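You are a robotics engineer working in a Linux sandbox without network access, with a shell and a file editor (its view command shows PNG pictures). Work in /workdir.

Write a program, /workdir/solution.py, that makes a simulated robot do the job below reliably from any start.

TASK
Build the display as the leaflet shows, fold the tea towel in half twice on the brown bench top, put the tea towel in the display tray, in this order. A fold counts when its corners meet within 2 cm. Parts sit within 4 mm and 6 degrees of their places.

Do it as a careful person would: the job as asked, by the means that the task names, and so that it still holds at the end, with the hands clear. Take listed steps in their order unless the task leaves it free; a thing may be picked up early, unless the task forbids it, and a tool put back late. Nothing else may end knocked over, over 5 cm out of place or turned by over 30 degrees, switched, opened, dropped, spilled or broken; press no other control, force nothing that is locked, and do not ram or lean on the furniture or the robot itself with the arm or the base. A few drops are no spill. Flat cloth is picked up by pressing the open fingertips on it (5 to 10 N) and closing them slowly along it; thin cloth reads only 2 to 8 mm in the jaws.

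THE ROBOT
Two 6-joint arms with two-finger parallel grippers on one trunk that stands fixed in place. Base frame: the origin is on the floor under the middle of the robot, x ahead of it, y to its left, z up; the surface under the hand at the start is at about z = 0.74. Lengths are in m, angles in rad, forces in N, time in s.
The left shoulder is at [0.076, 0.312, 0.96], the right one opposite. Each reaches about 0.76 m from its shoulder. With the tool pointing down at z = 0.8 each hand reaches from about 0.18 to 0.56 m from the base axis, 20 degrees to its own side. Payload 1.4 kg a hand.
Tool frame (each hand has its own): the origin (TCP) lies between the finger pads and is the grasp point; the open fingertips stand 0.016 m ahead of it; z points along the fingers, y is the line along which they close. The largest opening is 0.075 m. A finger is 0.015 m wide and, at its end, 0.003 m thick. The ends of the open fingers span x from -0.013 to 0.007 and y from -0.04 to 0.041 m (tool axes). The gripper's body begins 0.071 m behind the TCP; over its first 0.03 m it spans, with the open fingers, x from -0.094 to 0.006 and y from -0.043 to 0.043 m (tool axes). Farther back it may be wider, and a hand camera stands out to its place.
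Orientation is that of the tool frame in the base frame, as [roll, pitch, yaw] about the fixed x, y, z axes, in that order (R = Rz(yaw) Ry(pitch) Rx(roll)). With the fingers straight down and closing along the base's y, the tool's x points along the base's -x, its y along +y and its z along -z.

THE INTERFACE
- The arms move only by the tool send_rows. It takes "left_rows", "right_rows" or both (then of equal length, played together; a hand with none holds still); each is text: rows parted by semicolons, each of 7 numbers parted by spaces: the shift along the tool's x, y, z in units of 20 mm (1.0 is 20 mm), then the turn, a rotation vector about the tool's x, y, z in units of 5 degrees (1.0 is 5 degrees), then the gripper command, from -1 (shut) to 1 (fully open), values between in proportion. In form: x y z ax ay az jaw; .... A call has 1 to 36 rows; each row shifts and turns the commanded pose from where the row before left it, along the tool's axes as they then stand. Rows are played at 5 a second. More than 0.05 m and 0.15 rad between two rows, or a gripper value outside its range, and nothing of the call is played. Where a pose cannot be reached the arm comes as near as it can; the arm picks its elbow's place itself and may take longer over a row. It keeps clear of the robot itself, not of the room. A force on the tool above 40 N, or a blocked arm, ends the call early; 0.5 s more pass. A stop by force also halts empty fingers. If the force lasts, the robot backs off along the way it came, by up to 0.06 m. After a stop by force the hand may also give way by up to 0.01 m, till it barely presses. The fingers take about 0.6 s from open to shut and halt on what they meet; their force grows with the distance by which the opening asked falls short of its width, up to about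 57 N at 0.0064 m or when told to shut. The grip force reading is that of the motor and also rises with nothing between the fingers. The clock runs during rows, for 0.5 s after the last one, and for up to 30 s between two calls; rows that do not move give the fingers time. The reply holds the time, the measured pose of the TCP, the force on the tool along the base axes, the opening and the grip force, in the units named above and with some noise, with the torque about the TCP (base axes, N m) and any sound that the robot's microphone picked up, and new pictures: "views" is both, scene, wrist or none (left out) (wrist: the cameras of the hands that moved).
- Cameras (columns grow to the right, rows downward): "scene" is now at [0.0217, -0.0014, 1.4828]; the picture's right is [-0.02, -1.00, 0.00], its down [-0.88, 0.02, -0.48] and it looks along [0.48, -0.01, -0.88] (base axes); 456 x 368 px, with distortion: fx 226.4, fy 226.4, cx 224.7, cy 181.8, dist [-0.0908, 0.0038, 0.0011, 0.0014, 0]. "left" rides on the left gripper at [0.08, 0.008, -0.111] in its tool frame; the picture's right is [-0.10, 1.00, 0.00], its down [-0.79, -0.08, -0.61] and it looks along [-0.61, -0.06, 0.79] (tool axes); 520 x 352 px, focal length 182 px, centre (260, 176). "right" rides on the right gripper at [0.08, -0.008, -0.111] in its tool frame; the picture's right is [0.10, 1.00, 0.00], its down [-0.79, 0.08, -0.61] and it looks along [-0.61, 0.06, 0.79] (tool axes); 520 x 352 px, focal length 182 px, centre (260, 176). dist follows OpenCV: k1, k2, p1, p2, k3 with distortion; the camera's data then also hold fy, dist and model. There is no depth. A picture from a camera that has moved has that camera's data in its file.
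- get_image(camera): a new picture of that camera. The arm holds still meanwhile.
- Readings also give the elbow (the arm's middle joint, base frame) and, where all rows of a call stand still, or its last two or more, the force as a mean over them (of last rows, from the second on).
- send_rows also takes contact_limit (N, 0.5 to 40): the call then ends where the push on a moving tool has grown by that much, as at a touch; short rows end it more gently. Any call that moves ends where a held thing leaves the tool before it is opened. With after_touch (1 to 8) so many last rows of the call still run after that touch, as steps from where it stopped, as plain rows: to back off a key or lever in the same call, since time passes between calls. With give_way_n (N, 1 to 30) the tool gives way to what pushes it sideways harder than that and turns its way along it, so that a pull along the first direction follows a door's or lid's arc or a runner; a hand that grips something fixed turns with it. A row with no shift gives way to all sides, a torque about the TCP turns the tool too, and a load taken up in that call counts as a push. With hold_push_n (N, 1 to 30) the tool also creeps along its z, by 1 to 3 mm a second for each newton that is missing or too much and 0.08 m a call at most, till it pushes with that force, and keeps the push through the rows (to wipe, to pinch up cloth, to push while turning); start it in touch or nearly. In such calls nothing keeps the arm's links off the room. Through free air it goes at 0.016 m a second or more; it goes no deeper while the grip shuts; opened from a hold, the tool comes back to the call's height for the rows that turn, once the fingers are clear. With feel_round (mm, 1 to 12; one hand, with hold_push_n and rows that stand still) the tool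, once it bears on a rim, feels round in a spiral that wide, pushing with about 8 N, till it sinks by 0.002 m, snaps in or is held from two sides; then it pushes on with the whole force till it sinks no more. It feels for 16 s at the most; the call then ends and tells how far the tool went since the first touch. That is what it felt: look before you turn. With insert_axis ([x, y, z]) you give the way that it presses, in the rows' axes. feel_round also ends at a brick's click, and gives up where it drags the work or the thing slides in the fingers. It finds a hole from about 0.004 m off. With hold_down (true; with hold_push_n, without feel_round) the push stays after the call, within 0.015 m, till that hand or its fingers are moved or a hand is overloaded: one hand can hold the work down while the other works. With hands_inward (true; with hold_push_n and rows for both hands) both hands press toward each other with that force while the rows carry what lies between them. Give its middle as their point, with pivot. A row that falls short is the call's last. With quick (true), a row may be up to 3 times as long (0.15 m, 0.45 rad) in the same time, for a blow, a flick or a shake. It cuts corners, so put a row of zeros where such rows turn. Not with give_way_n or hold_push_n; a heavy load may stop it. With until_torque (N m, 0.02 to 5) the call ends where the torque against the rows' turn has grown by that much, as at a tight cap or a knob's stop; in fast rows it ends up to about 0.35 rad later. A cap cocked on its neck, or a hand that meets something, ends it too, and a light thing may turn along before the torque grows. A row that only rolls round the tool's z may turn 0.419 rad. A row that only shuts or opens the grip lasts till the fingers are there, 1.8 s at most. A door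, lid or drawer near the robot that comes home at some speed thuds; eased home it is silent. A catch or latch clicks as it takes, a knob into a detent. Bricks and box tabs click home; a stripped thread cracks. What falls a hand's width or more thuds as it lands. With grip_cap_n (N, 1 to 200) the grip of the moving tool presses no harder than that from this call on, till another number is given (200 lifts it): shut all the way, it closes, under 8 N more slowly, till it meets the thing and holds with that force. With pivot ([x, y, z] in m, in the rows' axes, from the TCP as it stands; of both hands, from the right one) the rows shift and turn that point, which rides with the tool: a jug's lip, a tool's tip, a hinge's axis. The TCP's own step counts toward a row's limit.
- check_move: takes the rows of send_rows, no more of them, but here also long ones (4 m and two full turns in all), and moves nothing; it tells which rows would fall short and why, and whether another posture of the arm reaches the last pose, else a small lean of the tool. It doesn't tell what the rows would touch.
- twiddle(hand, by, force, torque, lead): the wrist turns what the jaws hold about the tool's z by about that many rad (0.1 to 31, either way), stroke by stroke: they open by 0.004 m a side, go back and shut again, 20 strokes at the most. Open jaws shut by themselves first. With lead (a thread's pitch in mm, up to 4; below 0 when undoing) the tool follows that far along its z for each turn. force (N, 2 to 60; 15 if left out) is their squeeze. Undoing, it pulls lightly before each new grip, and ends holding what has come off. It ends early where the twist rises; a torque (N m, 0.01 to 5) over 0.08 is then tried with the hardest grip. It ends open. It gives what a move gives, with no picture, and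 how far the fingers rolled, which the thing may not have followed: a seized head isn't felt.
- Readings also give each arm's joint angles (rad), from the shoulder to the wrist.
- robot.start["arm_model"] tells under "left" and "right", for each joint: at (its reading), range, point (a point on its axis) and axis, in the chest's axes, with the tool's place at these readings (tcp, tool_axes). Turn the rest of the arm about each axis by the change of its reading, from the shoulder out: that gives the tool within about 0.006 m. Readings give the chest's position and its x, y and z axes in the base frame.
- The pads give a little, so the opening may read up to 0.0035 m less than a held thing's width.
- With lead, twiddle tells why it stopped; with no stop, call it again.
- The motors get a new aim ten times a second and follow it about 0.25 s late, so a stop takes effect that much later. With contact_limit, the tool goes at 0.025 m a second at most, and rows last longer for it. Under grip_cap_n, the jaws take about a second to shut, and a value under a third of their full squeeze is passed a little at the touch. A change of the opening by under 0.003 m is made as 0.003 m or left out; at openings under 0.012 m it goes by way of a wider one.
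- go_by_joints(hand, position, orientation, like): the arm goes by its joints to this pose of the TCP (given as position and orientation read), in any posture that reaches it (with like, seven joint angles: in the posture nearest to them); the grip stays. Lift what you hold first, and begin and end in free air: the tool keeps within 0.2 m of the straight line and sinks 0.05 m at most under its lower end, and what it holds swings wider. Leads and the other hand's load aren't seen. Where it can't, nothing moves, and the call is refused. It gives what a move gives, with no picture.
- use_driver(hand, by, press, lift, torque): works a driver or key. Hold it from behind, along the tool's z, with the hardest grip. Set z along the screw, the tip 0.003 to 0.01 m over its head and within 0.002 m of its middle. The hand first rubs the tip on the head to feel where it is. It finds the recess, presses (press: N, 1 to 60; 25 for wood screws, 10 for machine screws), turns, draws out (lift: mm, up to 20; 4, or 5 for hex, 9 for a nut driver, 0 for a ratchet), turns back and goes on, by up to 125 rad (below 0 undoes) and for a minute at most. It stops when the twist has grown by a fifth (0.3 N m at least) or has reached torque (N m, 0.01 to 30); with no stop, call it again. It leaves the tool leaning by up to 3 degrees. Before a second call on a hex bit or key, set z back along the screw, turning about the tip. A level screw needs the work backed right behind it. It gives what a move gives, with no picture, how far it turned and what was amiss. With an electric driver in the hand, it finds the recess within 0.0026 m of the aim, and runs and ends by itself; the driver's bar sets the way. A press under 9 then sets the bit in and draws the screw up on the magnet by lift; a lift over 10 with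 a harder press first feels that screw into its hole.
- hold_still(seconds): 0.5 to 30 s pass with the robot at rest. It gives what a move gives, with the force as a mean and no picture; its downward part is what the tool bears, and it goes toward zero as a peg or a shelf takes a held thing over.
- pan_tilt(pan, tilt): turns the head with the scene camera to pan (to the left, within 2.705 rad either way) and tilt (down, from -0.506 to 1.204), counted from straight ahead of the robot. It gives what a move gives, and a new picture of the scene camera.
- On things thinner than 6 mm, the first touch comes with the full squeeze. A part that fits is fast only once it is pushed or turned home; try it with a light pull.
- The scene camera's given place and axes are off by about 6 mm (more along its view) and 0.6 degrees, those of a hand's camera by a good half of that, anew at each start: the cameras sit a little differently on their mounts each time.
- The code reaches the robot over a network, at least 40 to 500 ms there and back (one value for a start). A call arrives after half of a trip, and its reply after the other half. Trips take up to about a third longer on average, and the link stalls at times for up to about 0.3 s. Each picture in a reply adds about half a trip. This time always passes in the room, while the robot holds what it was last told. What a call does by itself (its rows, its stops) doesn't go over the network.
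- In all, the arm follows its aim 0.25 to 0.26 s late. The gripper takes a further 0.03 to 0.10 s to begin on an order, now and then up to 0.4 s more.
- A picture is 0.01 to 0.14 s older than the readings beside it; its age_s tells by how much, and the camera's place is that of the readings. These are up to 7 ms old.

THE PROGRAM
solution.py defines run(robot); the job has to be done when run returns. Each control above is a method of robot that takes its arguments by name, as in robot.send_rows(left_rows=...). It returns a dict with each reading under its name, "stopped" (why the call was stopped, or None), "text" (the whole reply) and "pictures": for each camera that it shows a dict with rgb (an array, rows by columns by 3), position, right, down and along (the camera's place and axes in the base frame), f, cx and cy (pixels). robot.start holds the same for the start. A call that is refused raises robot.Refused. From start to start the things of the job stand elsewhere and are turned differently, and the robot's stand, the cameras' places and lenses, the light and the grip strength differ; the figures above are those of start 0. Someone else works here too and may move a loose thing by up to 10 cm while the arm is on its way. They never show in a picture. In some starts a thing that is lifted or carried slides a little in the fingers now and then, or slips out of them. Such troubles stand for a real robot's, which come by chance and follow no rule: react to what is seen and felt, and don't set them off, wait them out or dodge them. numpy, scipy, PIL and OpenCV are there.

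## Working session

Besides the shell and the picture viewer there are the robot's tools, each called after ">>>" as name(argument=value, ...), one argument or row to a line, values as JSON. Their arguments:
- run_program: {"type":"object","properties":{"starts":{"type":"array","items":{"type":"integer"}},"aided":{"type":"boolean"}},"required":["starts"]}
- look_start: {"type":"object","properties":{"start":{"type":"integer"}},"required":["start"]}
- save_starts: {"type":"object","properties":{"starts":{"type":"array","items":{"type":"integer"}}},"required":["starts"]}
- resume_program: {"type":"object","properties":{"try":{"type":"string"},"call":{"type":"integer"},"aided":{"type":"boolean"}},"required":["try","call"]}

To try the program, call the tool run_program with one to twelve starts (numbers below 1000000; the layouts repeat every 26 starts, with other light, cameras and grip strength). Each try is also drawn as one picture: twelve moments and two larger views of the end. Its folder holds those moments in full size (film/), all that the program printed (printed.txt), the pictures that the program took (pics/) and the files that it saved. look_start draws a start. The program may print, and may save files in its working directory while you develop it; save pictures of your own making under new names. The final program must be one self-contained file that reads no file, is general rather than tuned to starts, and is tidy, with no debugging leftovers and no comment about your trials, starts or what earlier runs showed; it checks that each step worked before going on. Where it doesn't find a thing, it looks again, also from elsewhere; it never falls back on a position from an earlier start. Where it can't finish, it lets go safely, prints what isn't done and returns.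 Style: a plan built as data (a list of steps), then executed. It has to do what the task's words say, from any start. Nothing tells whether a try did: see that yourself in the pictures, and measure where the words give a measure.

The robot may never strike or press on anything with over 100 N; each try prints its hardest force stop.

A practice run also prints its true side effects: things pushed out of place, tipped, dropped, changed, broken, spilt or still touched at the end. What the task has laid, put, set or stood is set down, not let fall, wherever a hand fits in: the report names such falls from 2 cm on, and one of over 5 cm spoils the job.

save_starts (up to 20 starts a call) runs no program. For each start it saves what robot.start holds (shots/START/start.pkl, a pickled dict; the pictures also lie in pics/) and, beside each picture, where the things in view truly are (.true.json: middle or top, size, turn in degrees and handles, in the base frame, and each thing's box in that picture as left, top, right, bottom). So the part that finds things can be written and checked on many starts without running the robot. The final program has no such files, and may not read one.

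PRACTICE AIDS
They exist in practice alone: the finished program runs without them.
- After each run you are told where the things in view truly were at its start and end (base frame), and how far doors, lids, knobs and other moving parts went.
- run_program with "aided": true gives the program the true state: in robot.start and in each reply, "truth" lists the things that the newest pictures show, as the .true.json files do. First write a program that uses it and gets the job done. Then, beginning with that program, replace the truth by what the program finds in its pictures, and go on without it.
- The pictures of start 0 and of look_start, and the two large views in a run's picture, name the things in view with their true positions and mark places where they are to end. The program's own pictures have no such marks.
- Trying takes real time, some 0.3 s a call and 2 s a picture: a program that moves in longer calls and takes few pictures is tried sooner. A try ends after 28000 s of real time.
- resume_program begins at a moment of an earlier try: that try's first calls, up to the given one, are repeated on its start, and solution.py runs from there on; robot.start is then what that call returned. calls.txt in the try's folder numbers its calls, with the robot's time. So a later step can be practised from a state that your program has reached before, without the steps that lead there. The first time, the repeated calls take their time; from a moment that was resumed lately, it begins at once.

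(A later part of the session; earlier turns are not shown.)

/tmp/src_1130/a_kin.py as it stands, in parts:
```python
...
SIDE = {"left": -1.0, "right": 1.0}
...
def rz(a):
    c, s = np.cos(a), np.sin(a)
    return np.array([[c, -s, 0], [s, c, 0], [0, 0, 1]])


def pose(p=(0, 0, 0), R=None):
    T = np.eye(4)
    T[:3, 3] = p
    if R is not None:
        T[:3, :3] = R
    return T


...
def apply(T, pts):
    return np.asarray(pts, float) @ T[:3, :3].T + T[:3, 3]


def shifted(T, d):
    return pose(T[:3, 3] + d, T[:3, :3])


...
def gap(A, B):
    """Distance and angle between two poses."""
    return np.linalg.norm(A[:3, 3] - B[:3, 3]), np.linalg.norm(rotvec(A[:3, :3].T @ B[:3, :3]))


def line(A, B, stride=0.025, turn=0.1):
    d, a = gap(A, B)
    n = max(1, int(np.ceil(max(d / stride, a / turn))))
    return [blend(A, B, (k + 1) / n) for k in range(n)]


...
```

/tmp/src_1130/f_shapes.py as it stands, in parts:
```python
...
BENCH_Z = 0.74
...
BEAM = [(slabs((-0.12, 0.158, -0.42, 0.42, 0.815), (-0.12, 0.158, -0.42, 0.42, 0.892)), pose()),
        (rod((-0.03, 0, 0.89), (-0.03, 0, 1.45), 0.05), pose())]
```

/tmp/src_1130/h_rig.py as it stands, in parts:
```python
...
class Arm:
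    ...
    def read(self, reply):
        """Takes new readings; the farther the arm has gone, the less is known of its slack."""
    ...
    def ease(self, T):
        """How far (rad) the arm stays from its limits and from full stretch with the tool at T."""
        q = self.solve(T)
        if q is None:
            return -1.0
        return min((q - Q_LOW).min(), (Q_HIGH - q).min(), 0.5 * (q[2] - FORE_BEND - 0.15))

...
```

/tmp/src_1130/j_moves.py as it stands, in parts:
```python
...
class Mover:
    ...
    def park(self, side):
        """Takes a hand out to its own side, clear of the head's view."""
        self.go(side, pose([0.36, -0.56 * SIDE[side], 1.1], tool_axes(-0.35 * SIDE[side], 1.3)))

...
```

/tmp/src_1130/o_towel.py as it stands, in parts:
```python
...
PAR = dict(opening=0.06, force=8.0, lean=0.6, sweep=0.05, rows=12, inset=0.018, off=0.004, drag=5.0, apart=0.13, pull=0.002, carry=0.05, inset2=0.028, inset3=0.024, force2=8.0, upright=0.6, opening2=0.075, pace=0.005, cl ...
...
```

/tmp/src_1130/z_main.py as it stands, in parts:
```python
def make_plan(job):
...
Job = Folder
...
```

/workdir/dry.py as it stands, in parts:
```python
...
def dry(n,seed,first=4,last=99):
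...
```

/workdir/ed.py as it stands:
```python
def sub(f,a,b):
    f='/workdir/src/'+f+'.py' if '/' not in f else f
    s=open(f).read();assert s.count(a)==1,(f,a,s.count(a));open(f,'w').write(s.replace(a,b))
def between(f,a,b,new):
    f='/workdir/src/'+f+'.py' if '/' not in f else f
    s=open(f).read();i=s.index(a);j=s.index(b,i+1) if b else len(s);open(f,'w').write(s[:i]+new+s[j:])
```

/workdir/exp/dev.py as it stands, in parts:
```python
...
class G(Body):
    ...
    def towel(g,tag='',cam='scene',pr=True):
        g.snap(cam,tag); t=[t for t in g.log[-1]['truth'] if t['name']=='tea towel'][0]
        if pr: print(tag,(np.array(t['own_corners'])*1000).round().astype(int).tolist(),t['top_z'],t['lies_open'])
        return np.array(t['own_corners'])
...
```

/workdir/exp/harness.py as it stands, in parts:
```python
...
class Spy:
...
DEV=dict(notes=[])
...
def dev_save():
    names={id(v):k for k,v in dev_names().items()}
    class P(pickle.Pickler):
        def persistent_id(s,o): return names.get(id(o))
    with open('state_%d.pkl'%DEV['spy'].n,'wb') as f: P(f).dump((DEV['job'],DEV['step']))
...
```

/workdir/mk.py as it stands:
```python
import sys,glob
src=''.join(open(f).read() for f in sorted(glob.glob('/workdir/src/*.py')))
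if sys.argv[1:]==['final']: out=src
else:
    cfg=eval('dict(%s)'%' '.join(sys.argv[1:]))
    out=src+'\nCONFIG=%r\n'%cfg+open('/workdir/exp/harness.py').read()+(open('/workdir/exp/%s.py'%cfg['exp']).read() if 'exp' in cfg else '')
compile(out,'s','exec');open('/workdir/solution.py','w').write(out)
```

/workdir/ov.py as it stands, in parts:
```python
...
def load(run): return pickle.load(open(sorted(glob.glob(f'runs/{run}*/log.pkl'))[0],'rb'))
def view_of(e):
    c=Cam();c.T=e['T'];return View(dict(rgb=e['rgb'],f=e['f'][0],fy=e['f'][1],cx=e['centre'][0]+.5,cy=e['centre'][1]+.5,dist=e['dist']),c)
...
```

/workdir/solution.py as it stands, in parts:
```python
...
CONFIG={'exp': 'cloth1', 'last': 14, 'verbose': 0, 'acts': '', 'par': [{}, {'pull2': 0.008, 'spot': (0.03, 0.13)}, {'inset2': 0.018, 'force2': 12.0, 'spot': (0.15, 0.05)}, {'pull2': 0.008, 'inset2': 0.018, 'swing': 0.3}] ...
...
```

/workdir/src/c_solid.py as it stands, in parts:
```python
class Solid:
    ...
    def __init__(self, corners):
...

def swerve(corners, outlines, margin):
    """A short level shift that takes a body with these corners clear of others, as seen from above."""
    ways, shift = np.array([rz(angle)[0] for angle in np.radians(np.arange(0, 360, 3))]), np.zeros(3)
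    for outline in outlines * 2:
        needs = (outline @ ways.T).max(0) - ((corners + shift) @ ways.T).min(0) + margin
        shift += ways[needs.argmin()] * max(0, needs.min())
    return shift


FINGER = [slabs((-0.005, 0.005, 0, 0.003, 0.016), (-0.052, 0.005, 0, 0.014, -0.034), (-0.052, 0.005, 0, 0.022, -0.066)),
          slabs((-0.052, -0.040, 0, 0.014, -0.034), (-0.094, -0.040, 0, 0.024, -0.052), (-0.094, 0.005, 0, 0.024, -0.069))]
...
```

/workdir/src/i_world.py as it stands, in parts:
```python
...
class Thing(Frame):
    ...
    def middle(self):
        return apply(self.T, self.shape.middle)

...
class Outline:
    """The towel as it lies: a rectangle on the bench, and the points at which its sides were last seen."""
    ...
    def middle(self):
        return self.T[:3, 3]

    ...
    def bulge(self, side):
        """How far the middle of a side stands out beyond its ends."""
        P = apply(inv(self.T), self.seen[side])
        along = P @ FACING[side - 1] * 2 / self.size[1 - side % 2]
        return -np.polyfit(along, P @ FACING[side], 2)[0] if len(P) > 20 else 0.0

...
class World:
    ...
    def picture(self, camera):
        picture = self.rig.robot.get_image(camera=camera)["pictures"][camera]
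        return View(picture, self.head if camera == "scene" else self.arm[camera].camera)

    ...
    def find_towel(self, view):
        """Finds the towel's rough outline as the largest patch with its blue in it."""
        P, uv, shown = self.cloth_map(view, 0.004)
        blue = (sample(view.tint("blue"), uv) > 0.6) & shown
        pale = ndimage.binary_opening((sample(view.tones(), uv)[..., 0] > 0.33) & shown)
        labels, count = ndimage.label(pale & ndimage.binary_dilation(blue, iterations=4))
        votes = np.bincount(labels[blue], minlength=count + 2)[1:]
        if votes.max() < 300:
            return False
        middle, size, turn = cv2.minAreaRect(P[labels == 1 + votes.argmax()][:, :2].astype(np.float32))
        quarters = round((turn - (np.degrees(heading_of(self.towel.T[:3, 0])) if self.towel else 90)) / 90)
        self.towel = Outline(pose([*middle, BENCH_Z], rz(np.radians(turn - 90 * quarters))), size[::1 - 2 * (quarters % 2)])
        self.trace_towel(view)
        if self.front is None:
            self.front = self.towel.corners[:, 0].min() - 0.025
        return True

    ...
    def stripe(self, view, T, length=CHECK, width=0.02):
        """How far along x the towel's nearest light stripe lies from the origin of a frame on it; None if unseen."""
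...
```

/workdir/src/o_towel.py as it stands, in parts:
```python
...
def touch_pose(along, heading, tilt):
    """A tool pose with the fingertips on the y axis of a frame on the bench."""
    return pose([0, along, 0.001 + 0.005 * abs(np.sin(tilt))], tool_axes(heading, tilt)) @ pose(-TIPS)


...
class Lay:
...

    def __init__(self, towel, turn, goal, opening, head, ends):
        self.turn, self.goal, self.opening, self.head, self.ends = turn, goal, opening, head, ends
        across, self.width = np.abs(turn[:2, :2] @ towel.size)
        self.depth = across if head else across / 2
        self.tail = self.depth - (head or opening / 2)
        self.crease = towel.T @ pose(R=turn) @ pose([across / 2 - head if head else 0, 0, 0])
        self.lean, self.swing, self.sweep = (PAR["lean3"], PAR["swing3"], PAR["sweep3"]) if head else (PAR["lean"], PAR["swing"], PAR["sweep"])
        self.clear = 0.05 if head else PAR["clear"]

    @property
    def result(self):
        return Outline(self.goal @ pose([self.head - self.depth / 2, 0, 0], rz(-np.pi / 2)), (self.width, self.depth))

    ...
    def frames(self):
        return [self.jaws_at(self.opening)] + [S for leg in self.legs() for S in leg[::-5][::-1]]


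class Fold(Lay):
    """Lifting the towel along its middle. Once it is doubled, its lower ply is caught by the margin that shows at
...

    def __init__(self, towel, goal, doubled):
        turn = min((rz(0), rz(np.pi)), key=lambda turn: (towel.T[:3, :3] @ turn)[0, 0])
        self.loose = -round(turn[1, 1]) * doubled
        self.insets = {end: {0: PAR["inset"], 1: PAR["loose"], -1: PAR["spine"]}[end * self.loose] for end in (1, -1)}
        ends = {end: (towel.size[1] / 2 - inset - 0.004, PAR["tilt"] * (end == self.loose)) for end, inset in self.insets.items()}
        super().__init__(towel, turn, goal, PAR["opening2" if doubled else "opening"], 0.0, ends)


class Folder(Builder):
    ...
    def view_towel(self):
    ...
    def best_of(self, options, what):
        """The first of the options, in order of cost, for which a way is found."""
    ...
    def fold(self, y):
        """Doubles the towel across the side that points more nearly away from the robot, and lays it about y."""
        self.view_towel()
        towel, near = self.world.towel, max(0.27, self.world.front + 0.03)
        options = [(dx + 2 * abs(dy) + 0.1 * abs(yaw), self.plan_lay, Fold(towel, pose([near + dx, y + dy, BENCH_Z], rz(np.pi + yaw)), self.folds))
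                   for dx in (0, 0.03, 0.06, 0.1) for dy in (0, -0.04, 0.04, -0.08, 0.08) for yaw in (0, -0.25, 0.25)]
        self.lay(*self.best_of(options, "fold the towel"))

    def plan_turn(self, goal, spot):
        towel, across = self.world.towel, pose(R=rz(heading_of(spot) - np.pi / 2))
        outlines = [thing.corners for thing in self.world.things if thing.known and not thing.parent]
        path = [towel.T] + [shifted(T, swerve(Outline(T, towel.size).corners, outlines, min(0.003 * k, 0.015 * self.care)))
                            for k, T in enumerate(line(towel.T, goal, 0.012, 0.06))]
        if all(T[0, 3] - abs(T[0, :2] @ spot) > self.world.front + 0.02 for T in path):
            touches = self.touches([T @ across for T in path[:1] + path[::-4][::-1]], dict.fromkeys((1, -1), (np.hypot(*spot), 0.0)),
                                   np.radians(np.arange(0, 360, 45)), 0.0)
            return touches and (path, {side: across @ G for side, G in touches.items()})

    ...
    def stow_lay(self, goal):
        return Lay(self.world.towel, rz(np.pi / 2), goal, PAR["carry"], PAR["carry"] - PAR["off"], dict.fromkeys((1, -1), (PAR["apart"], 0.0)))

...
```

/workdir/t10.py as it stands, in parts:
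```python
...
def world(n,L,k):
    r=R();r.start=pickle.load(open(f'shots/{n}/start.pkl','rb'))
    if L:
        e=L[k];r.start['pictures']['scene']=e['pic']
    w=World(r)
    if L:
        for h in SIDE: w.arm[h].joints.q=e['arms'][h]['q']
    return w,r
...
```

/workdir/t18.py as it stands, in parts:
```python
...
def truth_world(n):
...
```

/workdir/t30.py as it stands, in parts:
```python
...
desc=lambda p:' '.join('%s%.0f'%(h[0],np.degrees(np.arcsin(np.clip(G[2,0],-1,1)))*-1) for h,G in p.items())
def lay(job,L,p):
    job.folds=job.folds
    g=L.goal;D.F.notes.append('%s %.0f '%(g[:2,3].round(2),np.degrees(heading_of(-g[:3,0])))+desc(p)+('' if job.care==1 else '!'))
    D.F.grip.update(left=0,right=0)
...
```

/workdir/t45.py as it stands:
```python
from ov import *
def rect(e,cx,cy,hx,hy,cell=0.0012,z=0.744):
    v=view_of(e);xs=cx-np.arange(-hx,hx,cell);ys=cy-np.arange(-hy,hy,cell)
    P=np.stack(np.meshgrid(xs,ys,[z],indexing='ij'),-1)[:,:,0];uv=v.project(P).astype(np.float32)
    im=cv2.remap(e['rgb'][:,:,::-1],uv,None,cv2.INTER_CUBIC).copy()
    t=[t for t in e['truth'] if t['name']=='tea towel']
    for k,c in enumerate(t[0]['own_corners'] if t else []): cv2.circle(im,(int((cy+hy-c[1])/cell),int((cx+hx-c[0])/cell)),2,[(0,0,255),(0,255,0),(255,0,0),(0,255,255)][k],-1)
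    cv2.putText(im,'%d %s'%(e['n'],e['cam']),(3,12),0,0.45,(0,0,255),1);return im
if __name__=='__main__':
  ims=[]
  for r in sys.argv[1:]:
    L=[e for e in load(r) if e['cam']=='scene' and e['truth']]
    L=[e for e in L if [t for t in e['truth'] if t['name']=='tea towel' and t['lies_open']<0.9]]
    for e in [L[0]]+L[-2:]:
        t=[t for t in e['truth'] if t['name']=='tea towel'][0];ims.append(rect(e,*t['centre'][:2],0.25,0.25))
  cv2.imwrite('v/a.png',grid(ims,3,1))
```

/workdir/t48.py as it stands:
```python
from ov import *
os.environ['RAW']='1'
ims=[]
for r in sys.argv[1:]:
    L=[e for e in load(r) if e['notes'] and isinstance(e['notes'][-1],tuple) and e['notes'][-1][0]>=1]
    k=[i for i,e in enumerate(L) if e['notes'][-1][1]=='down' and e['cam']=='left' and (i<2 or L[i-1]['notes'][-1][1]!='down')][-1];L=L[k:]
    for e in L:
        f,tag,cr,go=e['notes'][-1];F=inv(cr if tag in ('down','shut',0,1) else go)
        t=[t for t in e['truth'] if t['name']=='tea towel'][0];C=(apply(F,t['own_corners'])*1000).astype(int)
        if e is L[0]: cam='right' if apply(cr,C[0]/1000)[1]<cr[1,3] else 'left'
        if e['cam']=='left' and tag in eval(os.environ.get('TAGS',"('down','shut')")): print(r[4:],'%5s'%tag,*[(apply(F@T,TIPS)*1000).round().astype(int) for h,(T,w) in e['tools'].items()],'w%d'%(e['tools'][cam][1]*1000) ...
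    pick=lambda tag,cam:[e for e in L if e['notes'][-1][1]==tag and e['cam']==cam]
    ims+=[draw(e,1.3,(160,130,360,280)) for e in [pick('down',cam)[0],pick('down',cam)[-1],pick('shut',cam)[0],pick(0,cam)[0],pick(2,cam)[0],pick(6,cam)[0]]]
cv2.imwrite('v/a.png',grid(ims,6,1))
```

```bash
cd /workdir && cat > /tmp/e.py <<'E'
from ed import *
f='o_towel'
sub(f,'''        outlines = [thing.corners for thing in self.world.things if thing.known and not thing.parent]
        path = [towel.T] + [shifted(T, swerve(Outline(T, towel.size).corners, outlines, min(0.003 * k, 0.015 * self.care)))
                            for k, T in enumerate(line(towel.T, goal, 0.012, 0.06))]
''','''        outlines = [thing.corners for thing in self.world.things if thing.known and not thing.parent]
        path = slide_path(towel.T, goal, Outline(pose(), towel.size).corners, outlines, 0.015 * self.care)
''')
between('c_solid','def swerve','FINGER = [slabs','''def slide_path(start, goal, corners, outlines, margin):
    """Poses that slide a body with these corners toward a goal, swerving round others as seen from above."""
    ways, path, shift = np.array([rz(angle)[0] for angle in np.radians(np.arange(0, 360, 3))]), [start], np.zeros(3)
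    for k, T in enumerate(line(start, goal, 0.012, 0.06) + [goal] * 20):
        shift *= max(0, 1 - 0.007 / (np.linalg.norm(shift) + 1e-9))
        for outline in outlines * 2:
            needs = (outline @ ways.T).max(0) - ((apply(T, corners) + shift) @ ways.T).min(0) + min(margin, 0.005 * k)
            shift += ways[needs.argmin()] * max(0, needs.min())
        if sum(gap(path[-1], shifted(T, shift))) > 0.003:
            path.append(shifted(T, shift))
    return path


''')
sub(f,"def __init__(self, towel, turn, goal, opening, head, ends):","def __init__(self, towel, turn, goal, lean, opening, head, ends):")
sub(f,'''        self.lean, self.swing, self.sweep = (PAR["lean3"], PAR["swing3"], PAR["sweep3"]) if head else (PAR["lean"], PAR["swing"], PAR["sweep"])''',
'''        self.lean, self.swing, self.sweep = lean, *((PAR["swing3"], PAR["sweep3"]) if head else (PAR["swing"], PAR["sweep"]))''')
sub(f,"def __init__(self, towel, goal, doubled):","def __init__(self, towel, goal, lean, doubled):")
sub(f,"super().__init__(towel, turn, goal, PAR","super().__init__(towel, turn, goal, lean, PAR")
sub(f,"rz(np.pi / 2), goal, PAR[","rz(np.pi / 2), goal, PAR[\"lean3\"], PAR[")
between(f,"        options = [(dx + 2 * abs(dy) + 0.1 * abs(yaw), self.plan_lay","        self.lay(*self.best_of(options, \"fold",'''        options = [(dx + 2 * abs(dy) + 0.1 * abs(yaw) - lean, self.plan_lay,
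                    Fold(towel, pose([near + dx, y + dy, BENCH_Z], rz(np.pi + yaw)), lean, self.folds))
                   for dx, dy, yaw, lean in product((0, 0.03, 0.06, 0.1), (0, -0.04, 0.04, -0.08, 0.08), (0, -0.25, 0.25), (PAR["lean"], 0.3))]
''')
sub(f,'''    def result(self):''','''    def result(self):''')
s=open('t30.py').read().replace("+desc(p)+(","+desc(p)+' L%.1f'%L.lean+(")
open('t30.py','w').write(s)
E
python3 /tmp/e.py; OMP_NUM_THREADS=1 LAST=14 python3 t30.py 2 3 5 18 & OMP_NUM_THREADS=1 LAST=14 python3 t30.py 20 21 22 23; wait
```

```text
2 | d | l0 r17[0.43 0.  ] -0 oh11/6 j11 | [0.34 0.  ] -0 l9 r0 L0.6 | l26 r0[0.43 0.  ] 0 oh1/-2 j7 | [0.34 0.06] -14 l26 r9 L0.6 6s
20 | d | l0 r26[ 0.4  -0.01] 18 oh18/14 j15 | [0.33 0.  ] -0 l9 r0 L0.6 | l26 r0[0.43 0.  ] 0 oh3/1 j1 | [0.33 0.1 ] -0 l9 r26 L0.6 14s
21 | d | l0 r0[0.4 0. ] -0 oh10/-1 j9 | [0.33 0.  ] -0 l0 r9 L0.6 | l17 r0[0.43 0.  ] 18 oh-7/-8 j5 | [0.33 0.06] -0 l9 r26 L0.6 6s
3 | d | l0 r11[0.34 0.01] 0 oh15/6 j10 | [0.3  0.04] -0 l0 r9 L0.3 | l9 r0[0.39 0.  ] 18 oh-2/-3 j5 | [0.33 0.1 ] -0 l9 r26 L0.6 17s
5 | d | l17 r9[0.43 0.  ] -0 oh13/6 j9 | [0.34 0.  ] -0 l9 r0 L0.6 | l26 r0[0.43 0.  ] 0 oh1/-2 j1 | [0.34 0.1 ] -14 l26 r9 L0.6 6s
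22 | d | l0 r11[0.36 0.  ] -0 oh17/8 j12 | [0.3 0. ] -0 l9 r0 L0.3 | l0 r0[0.4 0. ] 18 oh-0/-1 j3 | [0.33 0.1 ] -0 l9 r26 L0.6 12s
18 | d | l0 r0[ 0.43 -0.02] 0 oh17/6 j10 | [0.34 0.  ] -14 l17 r-11 L0.6 | l17 r0[0.43 0.  ] -0 oh3/-2 j7 | [0.34 0.02] -0 l9 r26 L0.6 9s
23 | d | l17 r0[ 0.43 -0.  ] 0 oh14/6 j11 | [0.34 0.  ] -14 l17 r-11 L0.6 | l17 r0[0.43 0.  ] -0 oh1/-2 j2 | [0.34 0.1 ] -0 l9 r26 L0.6 9s
```

```bash
cd /workdir && cat > t54.py <<'E'
from t45 import *
from t18 import truth_world
w,job=truth_world(0);w.screens=lambda *a:[(s,T,0.004) for s,T in BEAM[:1]]
for r in sys.argv[1:]:
    L=[e for e in load(r) if e['cam']=='scene' and e['truth'] and e['n']>40 and max(T[2,3] for T,_ in e['tools'].values())>1.05]
    for e in L:
        t=[t for t in e['truth'] if t['name']=='tea towel']
        if not t: continue
        v=view_of(e);w.towel=None;ok=w.find_towel(v);o=w.towel
        if ok:
            st=[w.stripe(v,o.T@pose(R=rz(a)),0.12,0.1) or 0 for a in (0,np.pi/2)]
            print(r,e['n'],t[0]['lies_open'],o.size,o.middle[:2],np.array(t[0]['centre'][:2]),[len(s) for s in o.seen],'bulge',np.array([o.bulge(k) for k in range(4)]),np.array(st))
        else: print(r,e['n'],'none')
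E
python3 t54.py 035_start0 035_start35 035_start9 035_start78
```

```text
035_start0 59 1.0 [0.467 0.33 ] [0.445 0.114] [0.445 0.11 ] [63, 91, 63, 91] bulge [ 0.01  -0.008 -0.011  0.007] [ 0.007 -0.008]
035_start0 72 0.99 [0.322 0.465] [0.426 0.002] [ 0.427 -0.001] [90, 16, 85, 63] bulge [ 0.004  0.    -0.011 -0.008] [0.009 0.009]
035_start0 101 0.54 [0.333 0.234] [ 0.434 -0.003] [ 0.433 -0.005] [43, 63, 43, 63] bulge [ 0.001 -0.001  0.002  0.009] [ 0.004 -0.01 ]
035_start0 104 0.54 [0.333 0.234] [ 0.434 -0.003] [ 0.433 -0.005] [43, 63, 43, 63] bulge [ 0.001 -0.002  0.002  0.009] [ 0.004 -0.01 ]
035_start0 117 0.53 [0.234 0.333] [ 0.444 -0.003] [ 0.443 -0.006] [63, 44, 64, 44] bulge [-0.008  0.003  0.01   0.   ] [-0.011 -0.003]
035_start0 171 0.27 [0.092 0.668] [ 0.566 -0.754] [0.387 0.097] [130, 7, 0, 0] bulge [0. 0. 0. 0.] [0 0]
035_start35 46 1.0 [0.466 0.316] [0.352 0.059] [0.345 0.06 ] [50, 0, 57, 89] bulge [-0.001  0.    -0.01   0.007] [ 0.007 -0.002]
035_start35 60 1.0 [0.324 0.455] [ 0.402 -0.021] [ 0.399 -0.018] [80, 0, 85, 62] bulge [-0.009  0.     0.007  0.01 ] [-0.008 -0.006]
035_start35 89 0.53 [0.328 0.23 ] [0.429 0.005] [0.423 0.008] [42, 62, 42, 62] bulge [ 0.003 -0.005 -0.001  0.01 ] [-0.008  0.02 ]
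035_start35 92 0.53 [0.328 0.23 ] [0.429 0.005] [0.423 0.008] [43, 62, 43, 63] bulge [ 0.002 -0.005 -0.     0.01 ] [-0.008  0.02 ]
035_start35 104 0.53 [0.229 0.33 ] [ 0.43 -0.  ] [0.427 0.   ] [63, 43, 63, 43] bulge [ 0.01   0.005 -0.01  -0.002] [-0.019 -0.007]
035_start35 152 0.33 [0.258 0.22 ] [0.387 0.067] [0.385 0.059] [31, 31, 21, 26] bulge [-0.001  0.017  0.056 -0.012] [0.   0.02]
035_start9 45 1.0 [0.466 0.316] [0.353 0.059] [0.345 0.06 ] [50, 0, 57, 90] bulge [-0.001  0.    -0.01   0.007] [ 0.007 -0.002]
035_start9 59 1.0 [0.323 0.459] [ 0.409 -0.026] [ 0.403 -0.024] [81, 0, 87, 62] bulge [-0.014  0.     0.004  0.011] [-0.008 -0.003]
035_start9 92 0.53 [0.332 0.231] [0.428 0.005] [0.423 0.007] [42, 58, 43, 63] bulge [ 0.005 -0.007  0.001  0.01 ] [-0.01  0.02]
035_start9 95 0.53 [0.332 0.231] [0.428 0.005] [0.423 0.007] [43, 60, 43, 64] bulge [ 0.004 -0.006  0.     0.01 ] [-0.01  0.02]
035_start9 108 0.53 [0.23  0.332] [0.43  0.002] [0.427 0.006] [62, 44, 64, 44] bulge [-0.011  0.001  0.011  0.004] [0.019 0.011]
035_start9 150 0.35 [0.26  0.252] [0.423 0.122] [0.398 0.147] [36, 44, 28, 17] bulge [0.029 0.016 0.032 0.   ] [ 0.017 -0.004]
035_start78 46 1.0 [0.466 0.328] [0.445 0.111] [0.445 0.11 ] [63, 90, 63, 90] bulge [ 0.01  -0.01  -0.011  0.006] [ 0.007 -0.008]
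035_start78 59 0.97 [0.32  0.462] [0.424 0.   ] [0.424 0.   ] [90, 9, 85, 62] bulge [ 0.005  0.    -0.012 -0.008] [0.009 0.01 ]
035_start78 88 0.53 [0.331 0.231] [0.418 0.038] [0.418 0.039] [43, 62, 43, 63] bulge [-0.001 -0.     0.002  0.008] [ 0.004 -0.012]
035_start78 91 0.53 [0.331 0.231] [0.418 0.038] [0.418 0.039] [43, 62, 43, 63] bulge [-0.001 -0.001  0.002  0.008] [ 0.004 -0.012]
035_start78 104 0.53 [0.232 0.333] [0.426 0.001] [0.425 0.003] [64, 44, 62, 43] bulge [ 0.01   0.002 -0.004  0.   ] [0.012 0.005]
035_start78 146 0.29 [0.246 0.173] [0.388 0.088] [0.382 0.09 ] [29, 44, 28, 44] bulge [0.004 0.01  0.007 0.015] [0.021 0.006]
```

```bash
cd /workdir && cat > /tmp/e.py <<'E'
from ed import *
sub('i_world','''        votes = np.bincount(labels[blue], minlength=count + 2)[1:]
        if votes.max() < 300:''','''        away = np.linalg.norm(P[blue] - (self.towel.middle if self.towel else (0.42, 0, BENCH_Z)), axis=1)
        votes = np.bincount(labels[blue], np.exp(-(away / 0.35) ** 2), count + 2)[1:]
        if votes.max() < 200:''')
sub('i_world',"as the largest patch with its blue in it.","as the largest patch with its blue in it, near where it is expected.")
E
python3 /tmp/e.py; python3 t54.py 035_start0 | tail -1
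cat > exp/cloth1.py <<'E'
def towel_truth():
    t=[t for t in DEV['spy'].truth if t['name']=='tea towel']
    return (np.array(t[0]['own_corners']),t[0]) if t else (None,None)
def report(job,tag):
    for s in SIDE: job.park(s)
    v=job.world.picture('scene')
    C,t=towel_truth();o=job.world.towel
    d=lambda a,b:'(%d,%d)'%tuple((C[a]-C[b])[:2]*1000)
    worst=max(np.linalg.norm(C[a]-C[b]) for a,b in (((0,3),(1,2)) if tag in ('F1','R') else product(range(4),range(4))))
    print(' ',DEV['spy'].n,tag,'W%d'%(worst*1000),d(0,3),d(1,2),*([d(0,1),d(3,2)] if tag!='F1' else []),'top %d'%(t['top_z']*1000-740),t['lies_open'])
    return worst
def note(job,tag):
    if isinstance(tag,float): return print(' m%.0f'%(tag*1000),end='')
    if tag in (2,): print('  ',*['%.1f'%(a.width*1000) for a in job.arm.values()],end='')
    if job.folds and tag in ('down','shut',0,2,5,6,'open'):
        for h in SIDE:
            job.world.picture(h);DEV['extra']=None;DEV['notes'].append((job.folds,tag,job.lay_now.crease,job.lay_now.goal))
        if tag in (2,5): job.world.picture('scene')
Job.note=note
def experiment(job):
    n=int(re.findall(r'start(\d+)',os.getcwd())[0]);V=CONFIG.get('par',[{}]);V=V[n//26%len(V)];PAR.update(V);print(V)
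    try: towel_steps(job)
    finally: look_away(job)
def look_away(job):
    job.rig.robot.pan_tilt(pan=2.6,tilt=-0.5)
def one_hand(job,lay):
    rated=[]
    for side,h,tilt in product(SIDE,(np.pi/2,-np.pi/2),(0,0.15,-0.15)):
        G=touch_pose(0,h,tilt);rated.append((min(0.3,*[job.arm[side].ease(S@G) for S in lay.frames()])-abs(tilt),side,G))
    e,side,G=max(rated,key=lambda r:r[0])
    return e>-0.1 and {side:G}
def bench_stow(job,mode):
    job.view_towel();o=job.world.towel
    y=0.08 if o.middle[1]<0.04 else 0.0
    lays=[job.stow_lay(pose([x,y,BENCH_Z],rz(np.pi))) for x in (max(0.37,job.world.front+0.08)+np.arange(3)*0.02)]
    job.lay(*job.best_of([(k,job.plan_lay if mode=='2' else lambda l:one_hand(job,l),l) for k,l in enumerate(lays)],'stow'))
def towel_steps(job):
    plan=make_plan(job)[:15]+[('',bench_stow,job,m) for m in PAR.get('stow','')]
    for k,(name,f,*a) in enumerate(plan):
        if 4<=k<=9 or k<DEV['step']: continue
        DEV['step']=k;dev_save()
        for more in range(3):
            try: f(*a);break
            except Trouble as e:
                print(' ',k,e)
                if 'caught' not in str(e): return
        else: return
        tag={12:'F1',14:'F2'}.get(k) or k>14 and 'S'+a[1]
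        if tag and report(job,tag)>0.05: return
    DEV['step']=len(plan);dev_save()
E
python3 mk.py "exp='cloth1',verbose=0,acts='',par=[dict(stow='21'),dict(opening2=0.06,stow='12'),dict(stow='12'),dict(opening2=0.06,stow='21')]"
cat > t55.py <<'E'
from t30 import *
exec(open('exp/cloth1.py').read().split('def one_hand')[1].join(['def one_hand','']).split('def towel_steps')[0])
D.make_plan=lambda job:plan(job)[:5]+[('',bench_stow,job,m) for m in '21']
for n in map(int,sys.argv[1:]): dry(n,0,0)
E
OMP_NUM_THREADS=1 python3 t55.py 0 3 & OMP_NUM_THREADS=1 python3 t55.py 1 20; wait
```

```text
035_start0 171 0.27 [0.237 0.167] [0.393 0.1  ] [0.387 0.097] [30, 43, 27, 44] bulge [0.007 0.008 0.008 0.005] [-0.01  0.  ]
1 | d | l33 r43[0.5 0. ] 0 oh12/8 j7 | [0.38 0.  ] -0 l17 r9 L0.6 | l26 r17[0.48 0.  ] 18 oh6/6 j1 | [0.38 0.1 ] -0 l9 r26 L0.6 | [0.43 0.  ] -0 l9 r43 L0.6 | [0.43 0.08] -0 l0 L0.6 4s
0 | d | l17 r26[0.43 0.  ] -0 oh10/6 j4 | [0.34 0.  ] -0 l0 r9 L0.6 | l17 r0[0.43 0.  ] 0 oh1/-2 j1 | [0.34 0.1 ] -0 l9 r26 L0.6 | [0.37 0.  ] -0 l9 r43 L0.6 | [0.37 0.08] -0 l0 L0.6 10s
20 | d | l0 r26[ 0.4  -0.01] 18 oh18/14 j15 | [0.33 0.  ] -0 l9 r0 L0.6 | l26 r0[0.43 0.  ] 0 oh3/1 j1 | [0.33 0.1 ] -0 l9 r26 L0.6 | [0.37 0.  ] -0 l43 r9 L0.6 | [0.37 0.08] -0 l0 L0.6 15s
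3 | d | l0 r11[0.34 0.01] 0 oh15/6 j10 | [0.3  0.04] -0 l0 r9 L0.3 | l9 r0[0.39 0.  ] 18 oh-2/-3 j5 | [0.33 0.1 ] -0 l9 r26 L0.6 | [0.37 0.  ] -0 l43 r9 L0.6 | [0.37 0.08] -0 l0 L0.6 18s
```

>>> run_program(
  starts=[0,35,55,98,18,27,74,83,12,45,59,102],
  aided=true,
)

```text
start 0: the program ran to its end; ended at 474 s after 235 calls; force stops 0; side effects: none; picture: runs/036_start0/film.png
truly, at the start (base frame, m): display tray middle [0.516, -0.34, 0.754], turned -53.0 degrees; sign post middle [0.56, 0.523, 0.799], turned 166.0 degrees; sign post middle [0.549, 0.48, 0.799], turned 166.0 degrees; dark green sign middle [0.363, 0.565, 0.765], turned 139.0 degrees; cream label block middle [0.317, 0.4, 0.763], turned -12.0 degrees; little woven hoop middle [0.534, 0.417, 0.788], turned -104.0 degrees; tea towel middle [0.445, 0.11, 0.741], its own corners [[0.279, -0.123, 0.741], [0.596, -0.127, 0.745], [0.604, 0.335, 0.741], [0.287, 0.338, 0.741]], 100% lying open; brown bench top top [0.63, 0.1, 0.74], turned -90.0 degrees; display tray top [0.506, -0.348, 0.745], turned -53.0 degrees; post block middle [0.546, 0.465, 0.751], turned -104.0 degrees
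truly, at the end (base frame, m): tea towel middle [0.409, 0.077, 0.752], its own corners [[0.503, 0.001, 0.744], [0.504, 0.004, 0.743], [0.507, -0.002, 0.741], [0.464, -0.018, 0.744]], 25% lying open; brown bench top top [0.63, 0.1, 0.74], turned -90.0 degrees
{'stow': '21'}
 [82 left]   2.4 2.4  95 F1 W5 (-2,5) (1,5) top 20 0.53
 m4 m0   3.4 3.6  158 F2 W44 (36,13) (14,3) (-1,-11) (-23,-20) top 27 0.29
   2.9 3.4  198 S2 W48 (41,13) (7,5) (-4,-2) (-38,-10) top 35 0.27
   4.3 35.5  234 S1 W45 (38,19) (-3,6) (-1,-3) (-42,-16) top 45 0.25
calls 235 sim 474s real 628s

start 35: the program ran to its end; ended at 321 s after 135 calls; force stops 0; side effects: none; picture: runs/036_start35/film.png
truly, at the start (base frame, m): display tray middle [0.337, -0.321, 0.754], turned -95.0 degrees; sign post middle [0.419, 0.512, 0.799], turned -150.0 degrees; sign post middle [0.441, 0.473, 0.799], turned -150.0 degrees; dark green sign middle [0.247, 0.535, 0.765], turned 173.0 degrees; cream label block middle [0.482, 0.305, 0.763], turned 180.0 degrees; little woven hoop middle [0.473, 0.416, 0.788], turned -60.0 degrees; tea towel middle [0.345, 0.06, 0.741], its own corners [[0.179, -0.173, 0.741], [0.496, -0.177, 0.745], [0.504, 0.285, 0.741], [0.187, 0.288, 0.741]], 100% lying open; brown bench top top [0.53, 0.05, 0.74], turned -90.0 degrees; display tray top [0.325, -0.32, 0.745], turned -95.0 degrees; post block middle [0.448, 0.46, 0.751], turned -60.0 degrees
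truly, at the end (base frame, m): tea towel middle [0.408, 0.137, 0.751], its own corners [[0.571, 0.128, 0.741], [0.361, 0.141, 0.741], [0.46, 0.007, 0.741], [0.469, -0.001, 0.741]], 36% lying open
{'opening2': 0.06, 'stow': '12'}
   2.7 2.5  77 F1 W9 (-6,7) (3,7) top 20 0.53
 m2   2.2 2.5  134 F2 W210 (101,129) (-99,133) (209,-12) (8,-8) top 39 0.36
calls 135 sim 321s real 470s

start 55: the program ran to its end; ended at 187 s after 93 calls; force stops 1, the hardest at 40 N; side effects: none; picture: runs/036_start55/film.png
truly, at the start (base frame, m): display tray middle [0.502, -0.433, 0.754], turned 29.0 degrees; sign post middle [0.595, 0.437, 0.799], turned -177.0 degrees; sign post middle [0.598, 0.393, 0.799], turned -177.0 degrees; dark green sign middle [0.327, 0.401, 0.765], turned -114.0 degrees; cream label block middle [0.436, 0.314, 0.763], turned -56.0 degrees; little woven hoop middle [0.602, 0.328, 0.788], turned -87.0 degrees; tea towel middle [0.375, 0.009, 0.741], its own corners [[0.199, -0.216, 0.741], [0.515, -0.234, 0.745], [0.544, 0.226, 0.741], [0.227, 0.244, 0.741]], 100% lying open; brown bench top top [0.58, 0.0, 0.74], turned -90.0 degrees; display tray top [0.508, -0.443, 0.745], turned 29.0 degrees; post block middle [0.599, 0.378, 0.751], turned -87.0 degrees; display leaflet middle [0.688, 0.004, 0.873], turned -96.0 degrees
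truly, at the end (base frame, m): display tray middle [0.372, -0.502, 0.754], turned -87.0 degrees; dark green sign middle [0.327, 0.401, 0.765], turned -114.0 degrees; cream label block middle [0.436, 0.314, 0.763], turned -56.0 degrees; little woven hoop middle [0.602, 0.328, 0.788], turned -87.0 degrees; tea towel middle [0.375, 0.009, 0.741], its own corners [[0.199, -0.216, 0.741], [0.515, -0.234, 0.745], [0.544, 0.226, 0.741], [0.227, 0.244, 0.741]], 100% lying open; brown bench top top [0.58, 0.0, 0.74], turned -90.0 degrees; display tray top [0.36, -0.503, 0.745], turned -87.0 degrees; post block middle [0.599, 0.378, 0.751], turned -87.0 degrees
{'stow': '12'}
 [63 stopped in row 3 (right hand): the force on the tool passed its limit at 40 N (the readings are from]  10 the tray does not get to its place
calls 93 sim 186s real 214s

start 98: the program ran to its end; ended at 364 s after 140 calls; force stops 0; side effects: none; picture: runs/036_start98/film.png
truly, at the start (base frame, m): display tray middle [0.493, -0.347, 0.754], turned -9.0 degrees; sign post middle [0.448, 0.517, 0.799], turned -149.0 degrees; sign post middle [0.472, 0.479, 0.799], turned -149.0 degrees; dark green sign middle [0.431, 0.616, 0.765], turned 8.0 degrees; cream label block middle [0.296, 0.44, 0.763], turned -83.0 degrees; little woven hoop middle [0.506, 0.423, 0.788], turned -59.0 degrees; tea towel middle [0.464, 0.094, 0.741], its own corners [[0.298, -0.139, 0.741], [0.615, -0.142, 0.745], [0.623, 0.319, 0.741], [0.306, 0.322, 0.741]], 100% lying open; brown bench top top [0.63, 0.1, 0.74], turned -90.0 degrees; display tray top [0.491, -0.359, 0.745], turned -9.0 degrees; post block middle [0.479, 0.466, 0.751], turned -59.0 degrees
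truly, at the end (base frame, m): display tray middle [0.466, -0.389, 0.754], turned -86.0 degrees; tea towel middle [0.479, -0.327, 0.768], its own corners [[0.436, -0.209, 0.741], [0.567, -0.251, 0.762], [0.538, -0.213, 0.741], [0.531, -0.241, 0.762]], 25% lying open; brown bench top top [0.63, 0.1, 0.74], turned -90.0 degrees
{'opening2': 0.06, 'stow': '21'}
   2.9 2.8  80 F1 W17 (-13,12) (1,11) top 19 0.54
 m-1 [111 left] [112 left]   2.7 2.9  139 F2 W139 (-95,32) (28,-38) (-130,42) (-7,-27) top 70 0.25
calls 140 sim 364s real 467s

start 18: the program ran to its end; ended at 386 s after 173 calls; force stops 0; side effects: none; picture: runs/036_start18/film.png
truly, at the start (base frame, m): display tray middle [0.515, -0.532, 0.754], turned 43.0 degrees; sign post middle [0.532, 0.305, 0.799], turned -174.0 degrees; sign post middle [0.537, 0.26, 0.799], turned -174.0 degrees; dark green sign middle [0.395, 0.237, 0.765], turned 15.0 degrees; cream label block middle [0.375, 0.328, 0.763], turned -142.0 degrees; little woven hoop middle [0.543, 0.195, 0.788], turned -84.0 degrees; tea towel middle [0.445, -0.09, 0.741], its own corners [[0.279, -0.323, 0.741], [0.596, -0.327, 0.745], [0.604, 0.135, 0.741], [0.287, 0.138, 0.741]], 100% lying open; brown bench top top [0.63, -0.1, 0.74], turned -90.0 degrees; display tray top [0.523, -0.541, 0.745], turned 43.0 degrees; post block middle [0.538, 0.245, 0.751], turned -84.0 degrees
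truly, at the end (base frame, m): little woven hoop middle [0.543, 0.195, 0.788], turned -84.0 degrees; tea towel middle [0.407, 0.062, 0.751], its own corners [[0.529, 0.034, 0.741], [0.396, 0.104, 0.741], [0.462, -0.064, 0.741], [0.461, -0.079, 0.741]], 34% lying open; brown bench top top [0.63, -0.1, 0.74], turned -90.0 degrees
{'stow': '21'}
 [100 left] [101 left]   2.3 2.4  114 F1 W4 (4,-2) (-3,-2) top 20 0.53
 m-1   2.3 2.7  172 F2 W194 (68,113) (-66,167) (133,-69) (-1,-15) top 44 0.34
calls 173 sim 386s real 462s

start 27: the program ran to its end; ended at 348 s after 158 calls; force stops 0; side effects: none; picture: runs/036_start27/film.png
truly, at the start (base frame, m): display tray middle [0.551, -0.407, 0.754], turned 26.0 degrees; sign post middle [0.496, 0.45, 0.799], turned -173.0 degrees; sign post middle [0.502, 0.405, 0.799], turned -173.0 degrees; dark green sign middle [0.62, 0.601, 0.765], turned -9.0 degrees; cream label block middle [0.385, 0.36, 0.763], turned -76.0 degrees; little woven hoop middle [0.51, 0.341, 0.788], turned -83.0 degrees; tea towel middle [0.541, 0.031, 0.741], its own corners [[0.374, -0.201, 0.741], [0.691, -0.206, 0.745], [0.701, 0.255, 0.741], [0.384, 0.26, 0.741]], 100% lying open; brown bench top top [0.68, 0.05, 0.74], turned -90.0 degrees; display tray top [0.556, -0.418, 0.745], turned 26.0 degrees; post block middle [0.504, 0.39, 0.751], turned -83.0 degrees
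truly, at the end (base frame, m): display tray middle [0.532, -0.463, 0.754], turned -87.0 degrees; tea towel middle [0.456, 0.135, 0.751], its own corners [[0.597, 0.11, 0.741], [0.404, 0.159, 0.741], [0.502, -0.004, 0.741], [0.508, -0.017, 0.741]], 36% lying open; brown bench top top [0.68, 0.05, 0.74], turned -90.0 degrees
{'opening2': 0.06, 'stow': '12'}
   2.7 2.7  99 F1 W5 (-2,5) (1,5) top 20 0.54
 m2 [130 left]   2.0 2.9  157 F2 W204 (88,127) (-97,163) (192,-49) (6,-13) top 46 0.36
calls 158 sim 348s real 425s

start 74: the program ran to its end; ended at 258 s after 100 calls; force stops 0; side effects: none; picture: runs/036_start74/film.png
truly, at the start (base frame, m): display tray middle [0.492, -0.461, 0.754], turned 81.0 degrees; sign post middle [0.462, 0.382, 0.799], turned -147.0 degrees; sign post middle [0.486, 0.344, 0.799], turned -147.0 degrees; dark green sign middle [0.384, 0.296, 0.765], turned 98.0 degrees; cream label block middle [0.302, 0.365, 0.763], turned 27.0 degrees; little woven hoop middle [0.521, 0.289, 0.788], turned -57.0 degrees; tea towel middle [0.395, -0.04, 0.741], its own corners [[0.229, -0.273, 0.741], [0.546, -0.277, 0.745], [0.554, 0.185, 0.741], [0.237, 0.188, 0.741]], 100% lying open; brown bench top top [0.58, -0.05, 0.74], turned -90.0 degrees; display tray top [0.504, -0.463, 0.745], turned 81.0 degrees; post block middle [0.494, 0.331, 0.751], turned -57.0 degrees; display leaflet middle [0.698, -0.022, 0.873], turned -94.0 degrees
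truly, at the end (base frame, m): display tray middle [0.404, -0.523, 0.754], turned -86.0 degrees; dark green sign middle [0.384, 0.296, 0.765], turned 98.0 degrees; tea towel middle [0.408, 0.003, 0.743], its own corners [[0.401, 0.165, 0.741], [0.414, -0.152, 0.741], [0.493, -0.154, 0.742], [0.483, 0.16, 0.755]], 42% lying open; brown bench top top [0.58, -0.05, 0.74], turned -90.0 degrees
{'stow': '12'}
   2.1 2.4  99 F1 W83 (-81,5) (-79,2) top 30 0.42
calls 100 sim 258s real 319s

start 83: the program ran to its end; ended at 354 s after 159 calls; force stops 0; side effects: none; picture: runs/036_start83/film.png
truly, at the start (base frame, m): display tray middle [0.487, -0.419, 0.754], turned 94.0 degrees; sign post middle [0.598, 0.338, 0.799], turned 147.0 degrees; sign post middle [0.574, 0.3, 0.799], turned 147.0 degrees; dark green sign middle [0.434, 0.357, 0.765], turned -108.0 degrees; cream label block middle [0.314, 0.221, 0.763], turned 167.0 degrees; little woven hoop middle [0.539, 0.246, 0.788], turned -123.0 degrees; tea towel middle [0.445, -0.04, 0.741], its own corners [[0.279, -0.273, 0.741], [0.596, -0.277, 0.745], [0.604, 0.185, 0.741], [0.287, 0.188, 0.741]], 100% lying open; brown bench top top [0.63, -0.05, 0.74], turned -90.0 degrees; display tray top [0.499, -0.418, 0.745], turned 94.0 degrees; post block middle [0.566, 0.287, 0.751], turned -123.0 degrees
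truly, at the end (base frame, m): cream label block middle [0.314, 0.221, 0.763], turned 167.0 degrees; tea towel middle [0.432, 0.099, 0.752], its own corners [[0.566, 0.071, 0.741], [0.381, 0.135, 0.741], [0.481, -0.036, 0.741], [0.485, -0.048, 0.741]], 35% lying open; brown bench top top [0.63, -0.05, 0.74], turned -90.0 degrees
{'opening2': 0.06, 'stow': '21'}
 [85 left]   2.3 2.1  98 F1 W15 (-2,12) (10,11) top 19 0.53
 m2 [129 left] [130 left] [131 left]   2.1 2.1  158 F2 W210 (80,119) (-99,171) (184,-64) (4,-12) top 66 0.35
calls 159 sim 354s real 465s

start 12: the program ran to its end; ended at 388 s after 153 calls; force stops 0; side effects: none; picture: runs/036_start12/film.png
truly, at the start (base frame, m): display tray middle [0.426, -0.482, 0.754], turned 85.0 degrees; sign post middle [0.509, 0.353, 0.799], turned 156.0 degrees; sign post middle [0.49, 0.312, 0.799], turned 156.0 degrees; dark green sign middle [0.321, 0.248, 0.765], turned -9.0 degrees; cream label block middle [0.272, 0.389, 0.763], turned 69.0 degrees; little woven hoop middle [0.464, 0.252, 0.788], turned -114.0 degrees; tea towel middle [0.395, -0.04, 0.741], its own corners [[0.229, -0.273, 0.741], [0.546, -0.277, 0.745], [0.554, 0.185, 0.741], [0.237, 0.188, 0.741]], 100% lying open; brown bench top top [0.58, -0.05, 0.74], turned -90.0 degrees; display tray top [0.438, -0.483, 0.745], turned 85.0 degrees; post block middle [0.484, 0.298, 0.751], turned -114.0 degrees
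truly, at the end (base frame, m): dark green sign middle [0.321, 0.248, 0.765], turned -9.0 degrees; little woven hoop middle [0.464, 0.252, 0.788], turned -114.0 degrees; tea towel middle [0.391, 0.081, 0.747], its own corners [[0.517, 0.027, 0.741], [0.502, 0.028, 0.741], [0.449, -0.029, 0.754], [0.439, -0.052, 0.743]], 33% lying open; brown bench top top [0.58, -0.05, 0.74], turned -90.0 degrees
{'stow': '21'}
   2.2 2.2  94 F1 W5 (1,-2) (-5,-2) top 20 0.52
 m-0 [125 left]   3.6 2.2  152 F2 W111 (78,79) (52,57) (15,-1) (-10,-22) top 31 0.33
calls 153 sim 388s real 466s

start 45: the program ran to its end; ended at 367 s after 156 calls; force stops 0; side effects: none; picture: runs/036_start45/film.png
truly, at the start (base frame, m): display tray middle [0.517, -0.351, 0.754], turned 17.0 degrees; sign post middle [0.555, 0.574, 0.799], turned -170.0 degrees; sign post middle [0.563, 0.53, 0.799], turned -170.0 degrees; dark green sign middle [0.475, 0.463, 0.765], turned -85.0 degrees; cream label block middle [0.295, 0.384, 0.763], turned 15.0 degrees; little woven hoop middle [0.574, 0.466, 0.788], turned -80.0 degrees; tea towel middle [0.495, 0.118, 0.741], its own corners [[0.347, -0.127, 0.741], [0.663, -0.107, 0.745], [0.637, 0.354, 0.741], [0.321, 0.334, 0.741]], 100% lying open; brown bench top top [0.63, 0.1, 0.74], turned -90.0 degrees; display tray top [0.52, -0.362, 0.745], turned 17.0 degrees; post block middle [0.565, 0.515, 0.751], turned -80.0 degrees
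truly, at the end (base frame, m): display tray middle [0.488, -0.395, 0.754], turned -88.0 degrees; tea towel middle [0.418, 0.129, 0.752], its own corners [[0.589, 0.14, 0.741], [0.392, 0.108, 0.741], [0.462, -0.01, 0.741], [0.424, 0.016, 0.742]], 37% lying open; brown bench top top [0.63, 0.1, 0.74], turned -90.0 degrees
{'opening2': 0.06, 'stow': '12'}
   2.9 2.9  98 F1 W9 (-6,7) (0,6) top 19 0.53
 m0   2.3 3.1  155 F2 W206 (164,124) (-70,118) (196,32) (-38,26) top 46 0.37
calls 156 sim 367s real 461s

start 59: the program ran to its end; ended at 354 s after 153 calls; force stops 0; side effects: none; picture: runs/036_start59/film.png
truly, at the start (base frame, m): display tray middle [0.54, -0.397, 0.754], turned 119.0 degrees; sign post middle [0.475, 0.465, 0.799], turned 168.0 degrees; sign post middle [0.466, 0.421, 0.799], turned 168.0 degrees; dark green sign middle [0.368, 0.418, 0.765], turned -106.0 degrees; cream label block middle [0.707, 0.38, 0.763], turned 108.0 degrees; little woven hoop middle [0.452, 0.357, 0.788], turned -102.0 degrees; tea towel middle [0.445, 0.06, 0.741], its own corners [[0.279, -0.173, 0.741], [0.596, -0.177, 0.745], [0.604, 0.285, 0.741], [0.287, 0.288, 0.741]], 100% lying open; brown bench top top [0.63, 0.05, 0.74], turned -90.0 degrees; display tray top [0.55, -0.391, 0.745], turned 119.0 degrees; post block middle [0.463, 0.406, 0.751], turned -102.0 degrees
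truly, at the end (base frame, m): tea towel middle [0.413, 0.141, 0.752], its own corners [[0.574, 0.131, 0.741], [0.389, 0.149, 0.741], [0.471, 0.018, 0.741], [0.462, 0.003, 0.741]], 35% lying open; brown bench top top [0.63, 0.05, 0.74], turned -90.0 degrees
{'stow': '12'}
   2.8 2.8  94 F1 W3 (-2,3) (0,3) top 20 0.53
 m1 [125 left]   2.6 11.6  152 F2 W185 (111,128) (-81,131) (184,-17) (-8,-15) top 53 0.35
calls 153 sim 354s real 431s

start 102: the program ran to its end; ended at 373 s after 157 calls; force stops 0; side effects: none; picture: runs/036_start102/film.png
truly, at the start (base frame, m): display tray middle [0.461, -0.358, 0.754], turned 67.0 degrees; sign post middle [0.5, 0.502, 0.799], turned -161.0 degrees; sign post middle [0.515, 0.46, 0.799], turned -161.0 degrees; dark green sign middle [0.285, 0.516, 0.765], turned -61.0 degrees; cream label block middle [0.358, 0.39, 0.763], turned 0.0 degrees; little woven hoop middle [0.537, 0.398, 0.788], turned -71.0 degrees; tea towel middle [0.416, 0.038, 0.741], its own corners [[0.242, -0.189, 0.741], [0.558, -0.204, 0.745], [0.584, 0.256, 0.741], [0.267, 0.272, 0.741]], 100% lying open; brown bench top top [0.58, 0.05, 0.74], turned -90.0 degrees; display tray top [0.472, -0.362, 0.745], turned 67.0 degrees; post block middle [0.52, 0.445, 0.751], turned -71.0 degrees
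truly, at the end (base frame, m): tea towel middle [0.411, 0.039, 0.751], its own corners [[0.362, 0.006, 0.741], [0.536, -0.074, 0.741], [0.459, 0.208, 0.743], [0.458, 0.214, 0.741]], 36% lying open; brown bench top top [0.58, 0.05, 0.74], turned -90.0 degrees
{'opening2': 0.06, 'stow': '21'}
   2.6 2.6  97 F1 W10 (-6,8) (0,8) top 20 0.54
 m-2 [128 left] [129 left]   2.3 2.0  156 F2 W298 (-96,-208) (77,-282) (-174,80) (-1,6) top 52 0.36
calls 157 sim 373s real 460s
```

```bash
cd /workdir && python3 t48.py 036_start0 036_start35 036_start18 036_start12 036_start59 036_start102
```

```text
start0  down [29  0  5] [-16 570 354] w35 | [-116   95    2] [-119   93    1] [-113   99    1] [-74 113   2]
start0  shut [14  1  4] [-17 569 355] w35 | [-110   95    2] [-113   91    1] [-107   99    1] [-69 112   3]
start35  down [  2 -79   3] [ 2 98  3] w60 | [-168  103    1] [148  99   1] [155  97   1] [-160  109    1]
start35  shut [  1 -78   3] [ 2 98  3] w2 | [-166   97    1] [135 103   1] [133 101   3] [-136  110    1]
start18  down [  3 -80   4] [ 0 99  2] w74 | [-158  119    1] [156 101   1] [154 103   2] [-160  116    2]
start18  shut [  0 -79   4] [-2 99  2] w3 | [-134  116    1] [135  97   1] [125 104   3] [-121  115    3]
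start12  down [  0 -77   3] [  1 101   2] w74 | [-157  114    1] [154 100   1] [155 104   3] [-159  113    2]
start12  shut [ -2 -75   4] [  1 101   3] w4 | [-134  102    1] [130 104   1] [117 115   3] [-112  111    2]
start59  down [  2 -80   0] [  1 102   3] w75 | [-161  119    1] [153 103   1] [157 102   3] [-158  121    2]
start59  shut [  3 -80  -1] [  0 102   3] w11 | [-139  106    1] [131 100   1] [129 101   3] [-126  106    3]
start102  down [   2 -101    1] [ 1 81  4] w60 | [ 162 -101    1] [-154 -104    1] [-161 -104    3] [ 154 -106    2]
start102  shut [   1 -102    1] [ 2 79  4] w2 | [168 -90   1] [-135 -111    1] [-139 -107    2] [ 131 -111    1]
```

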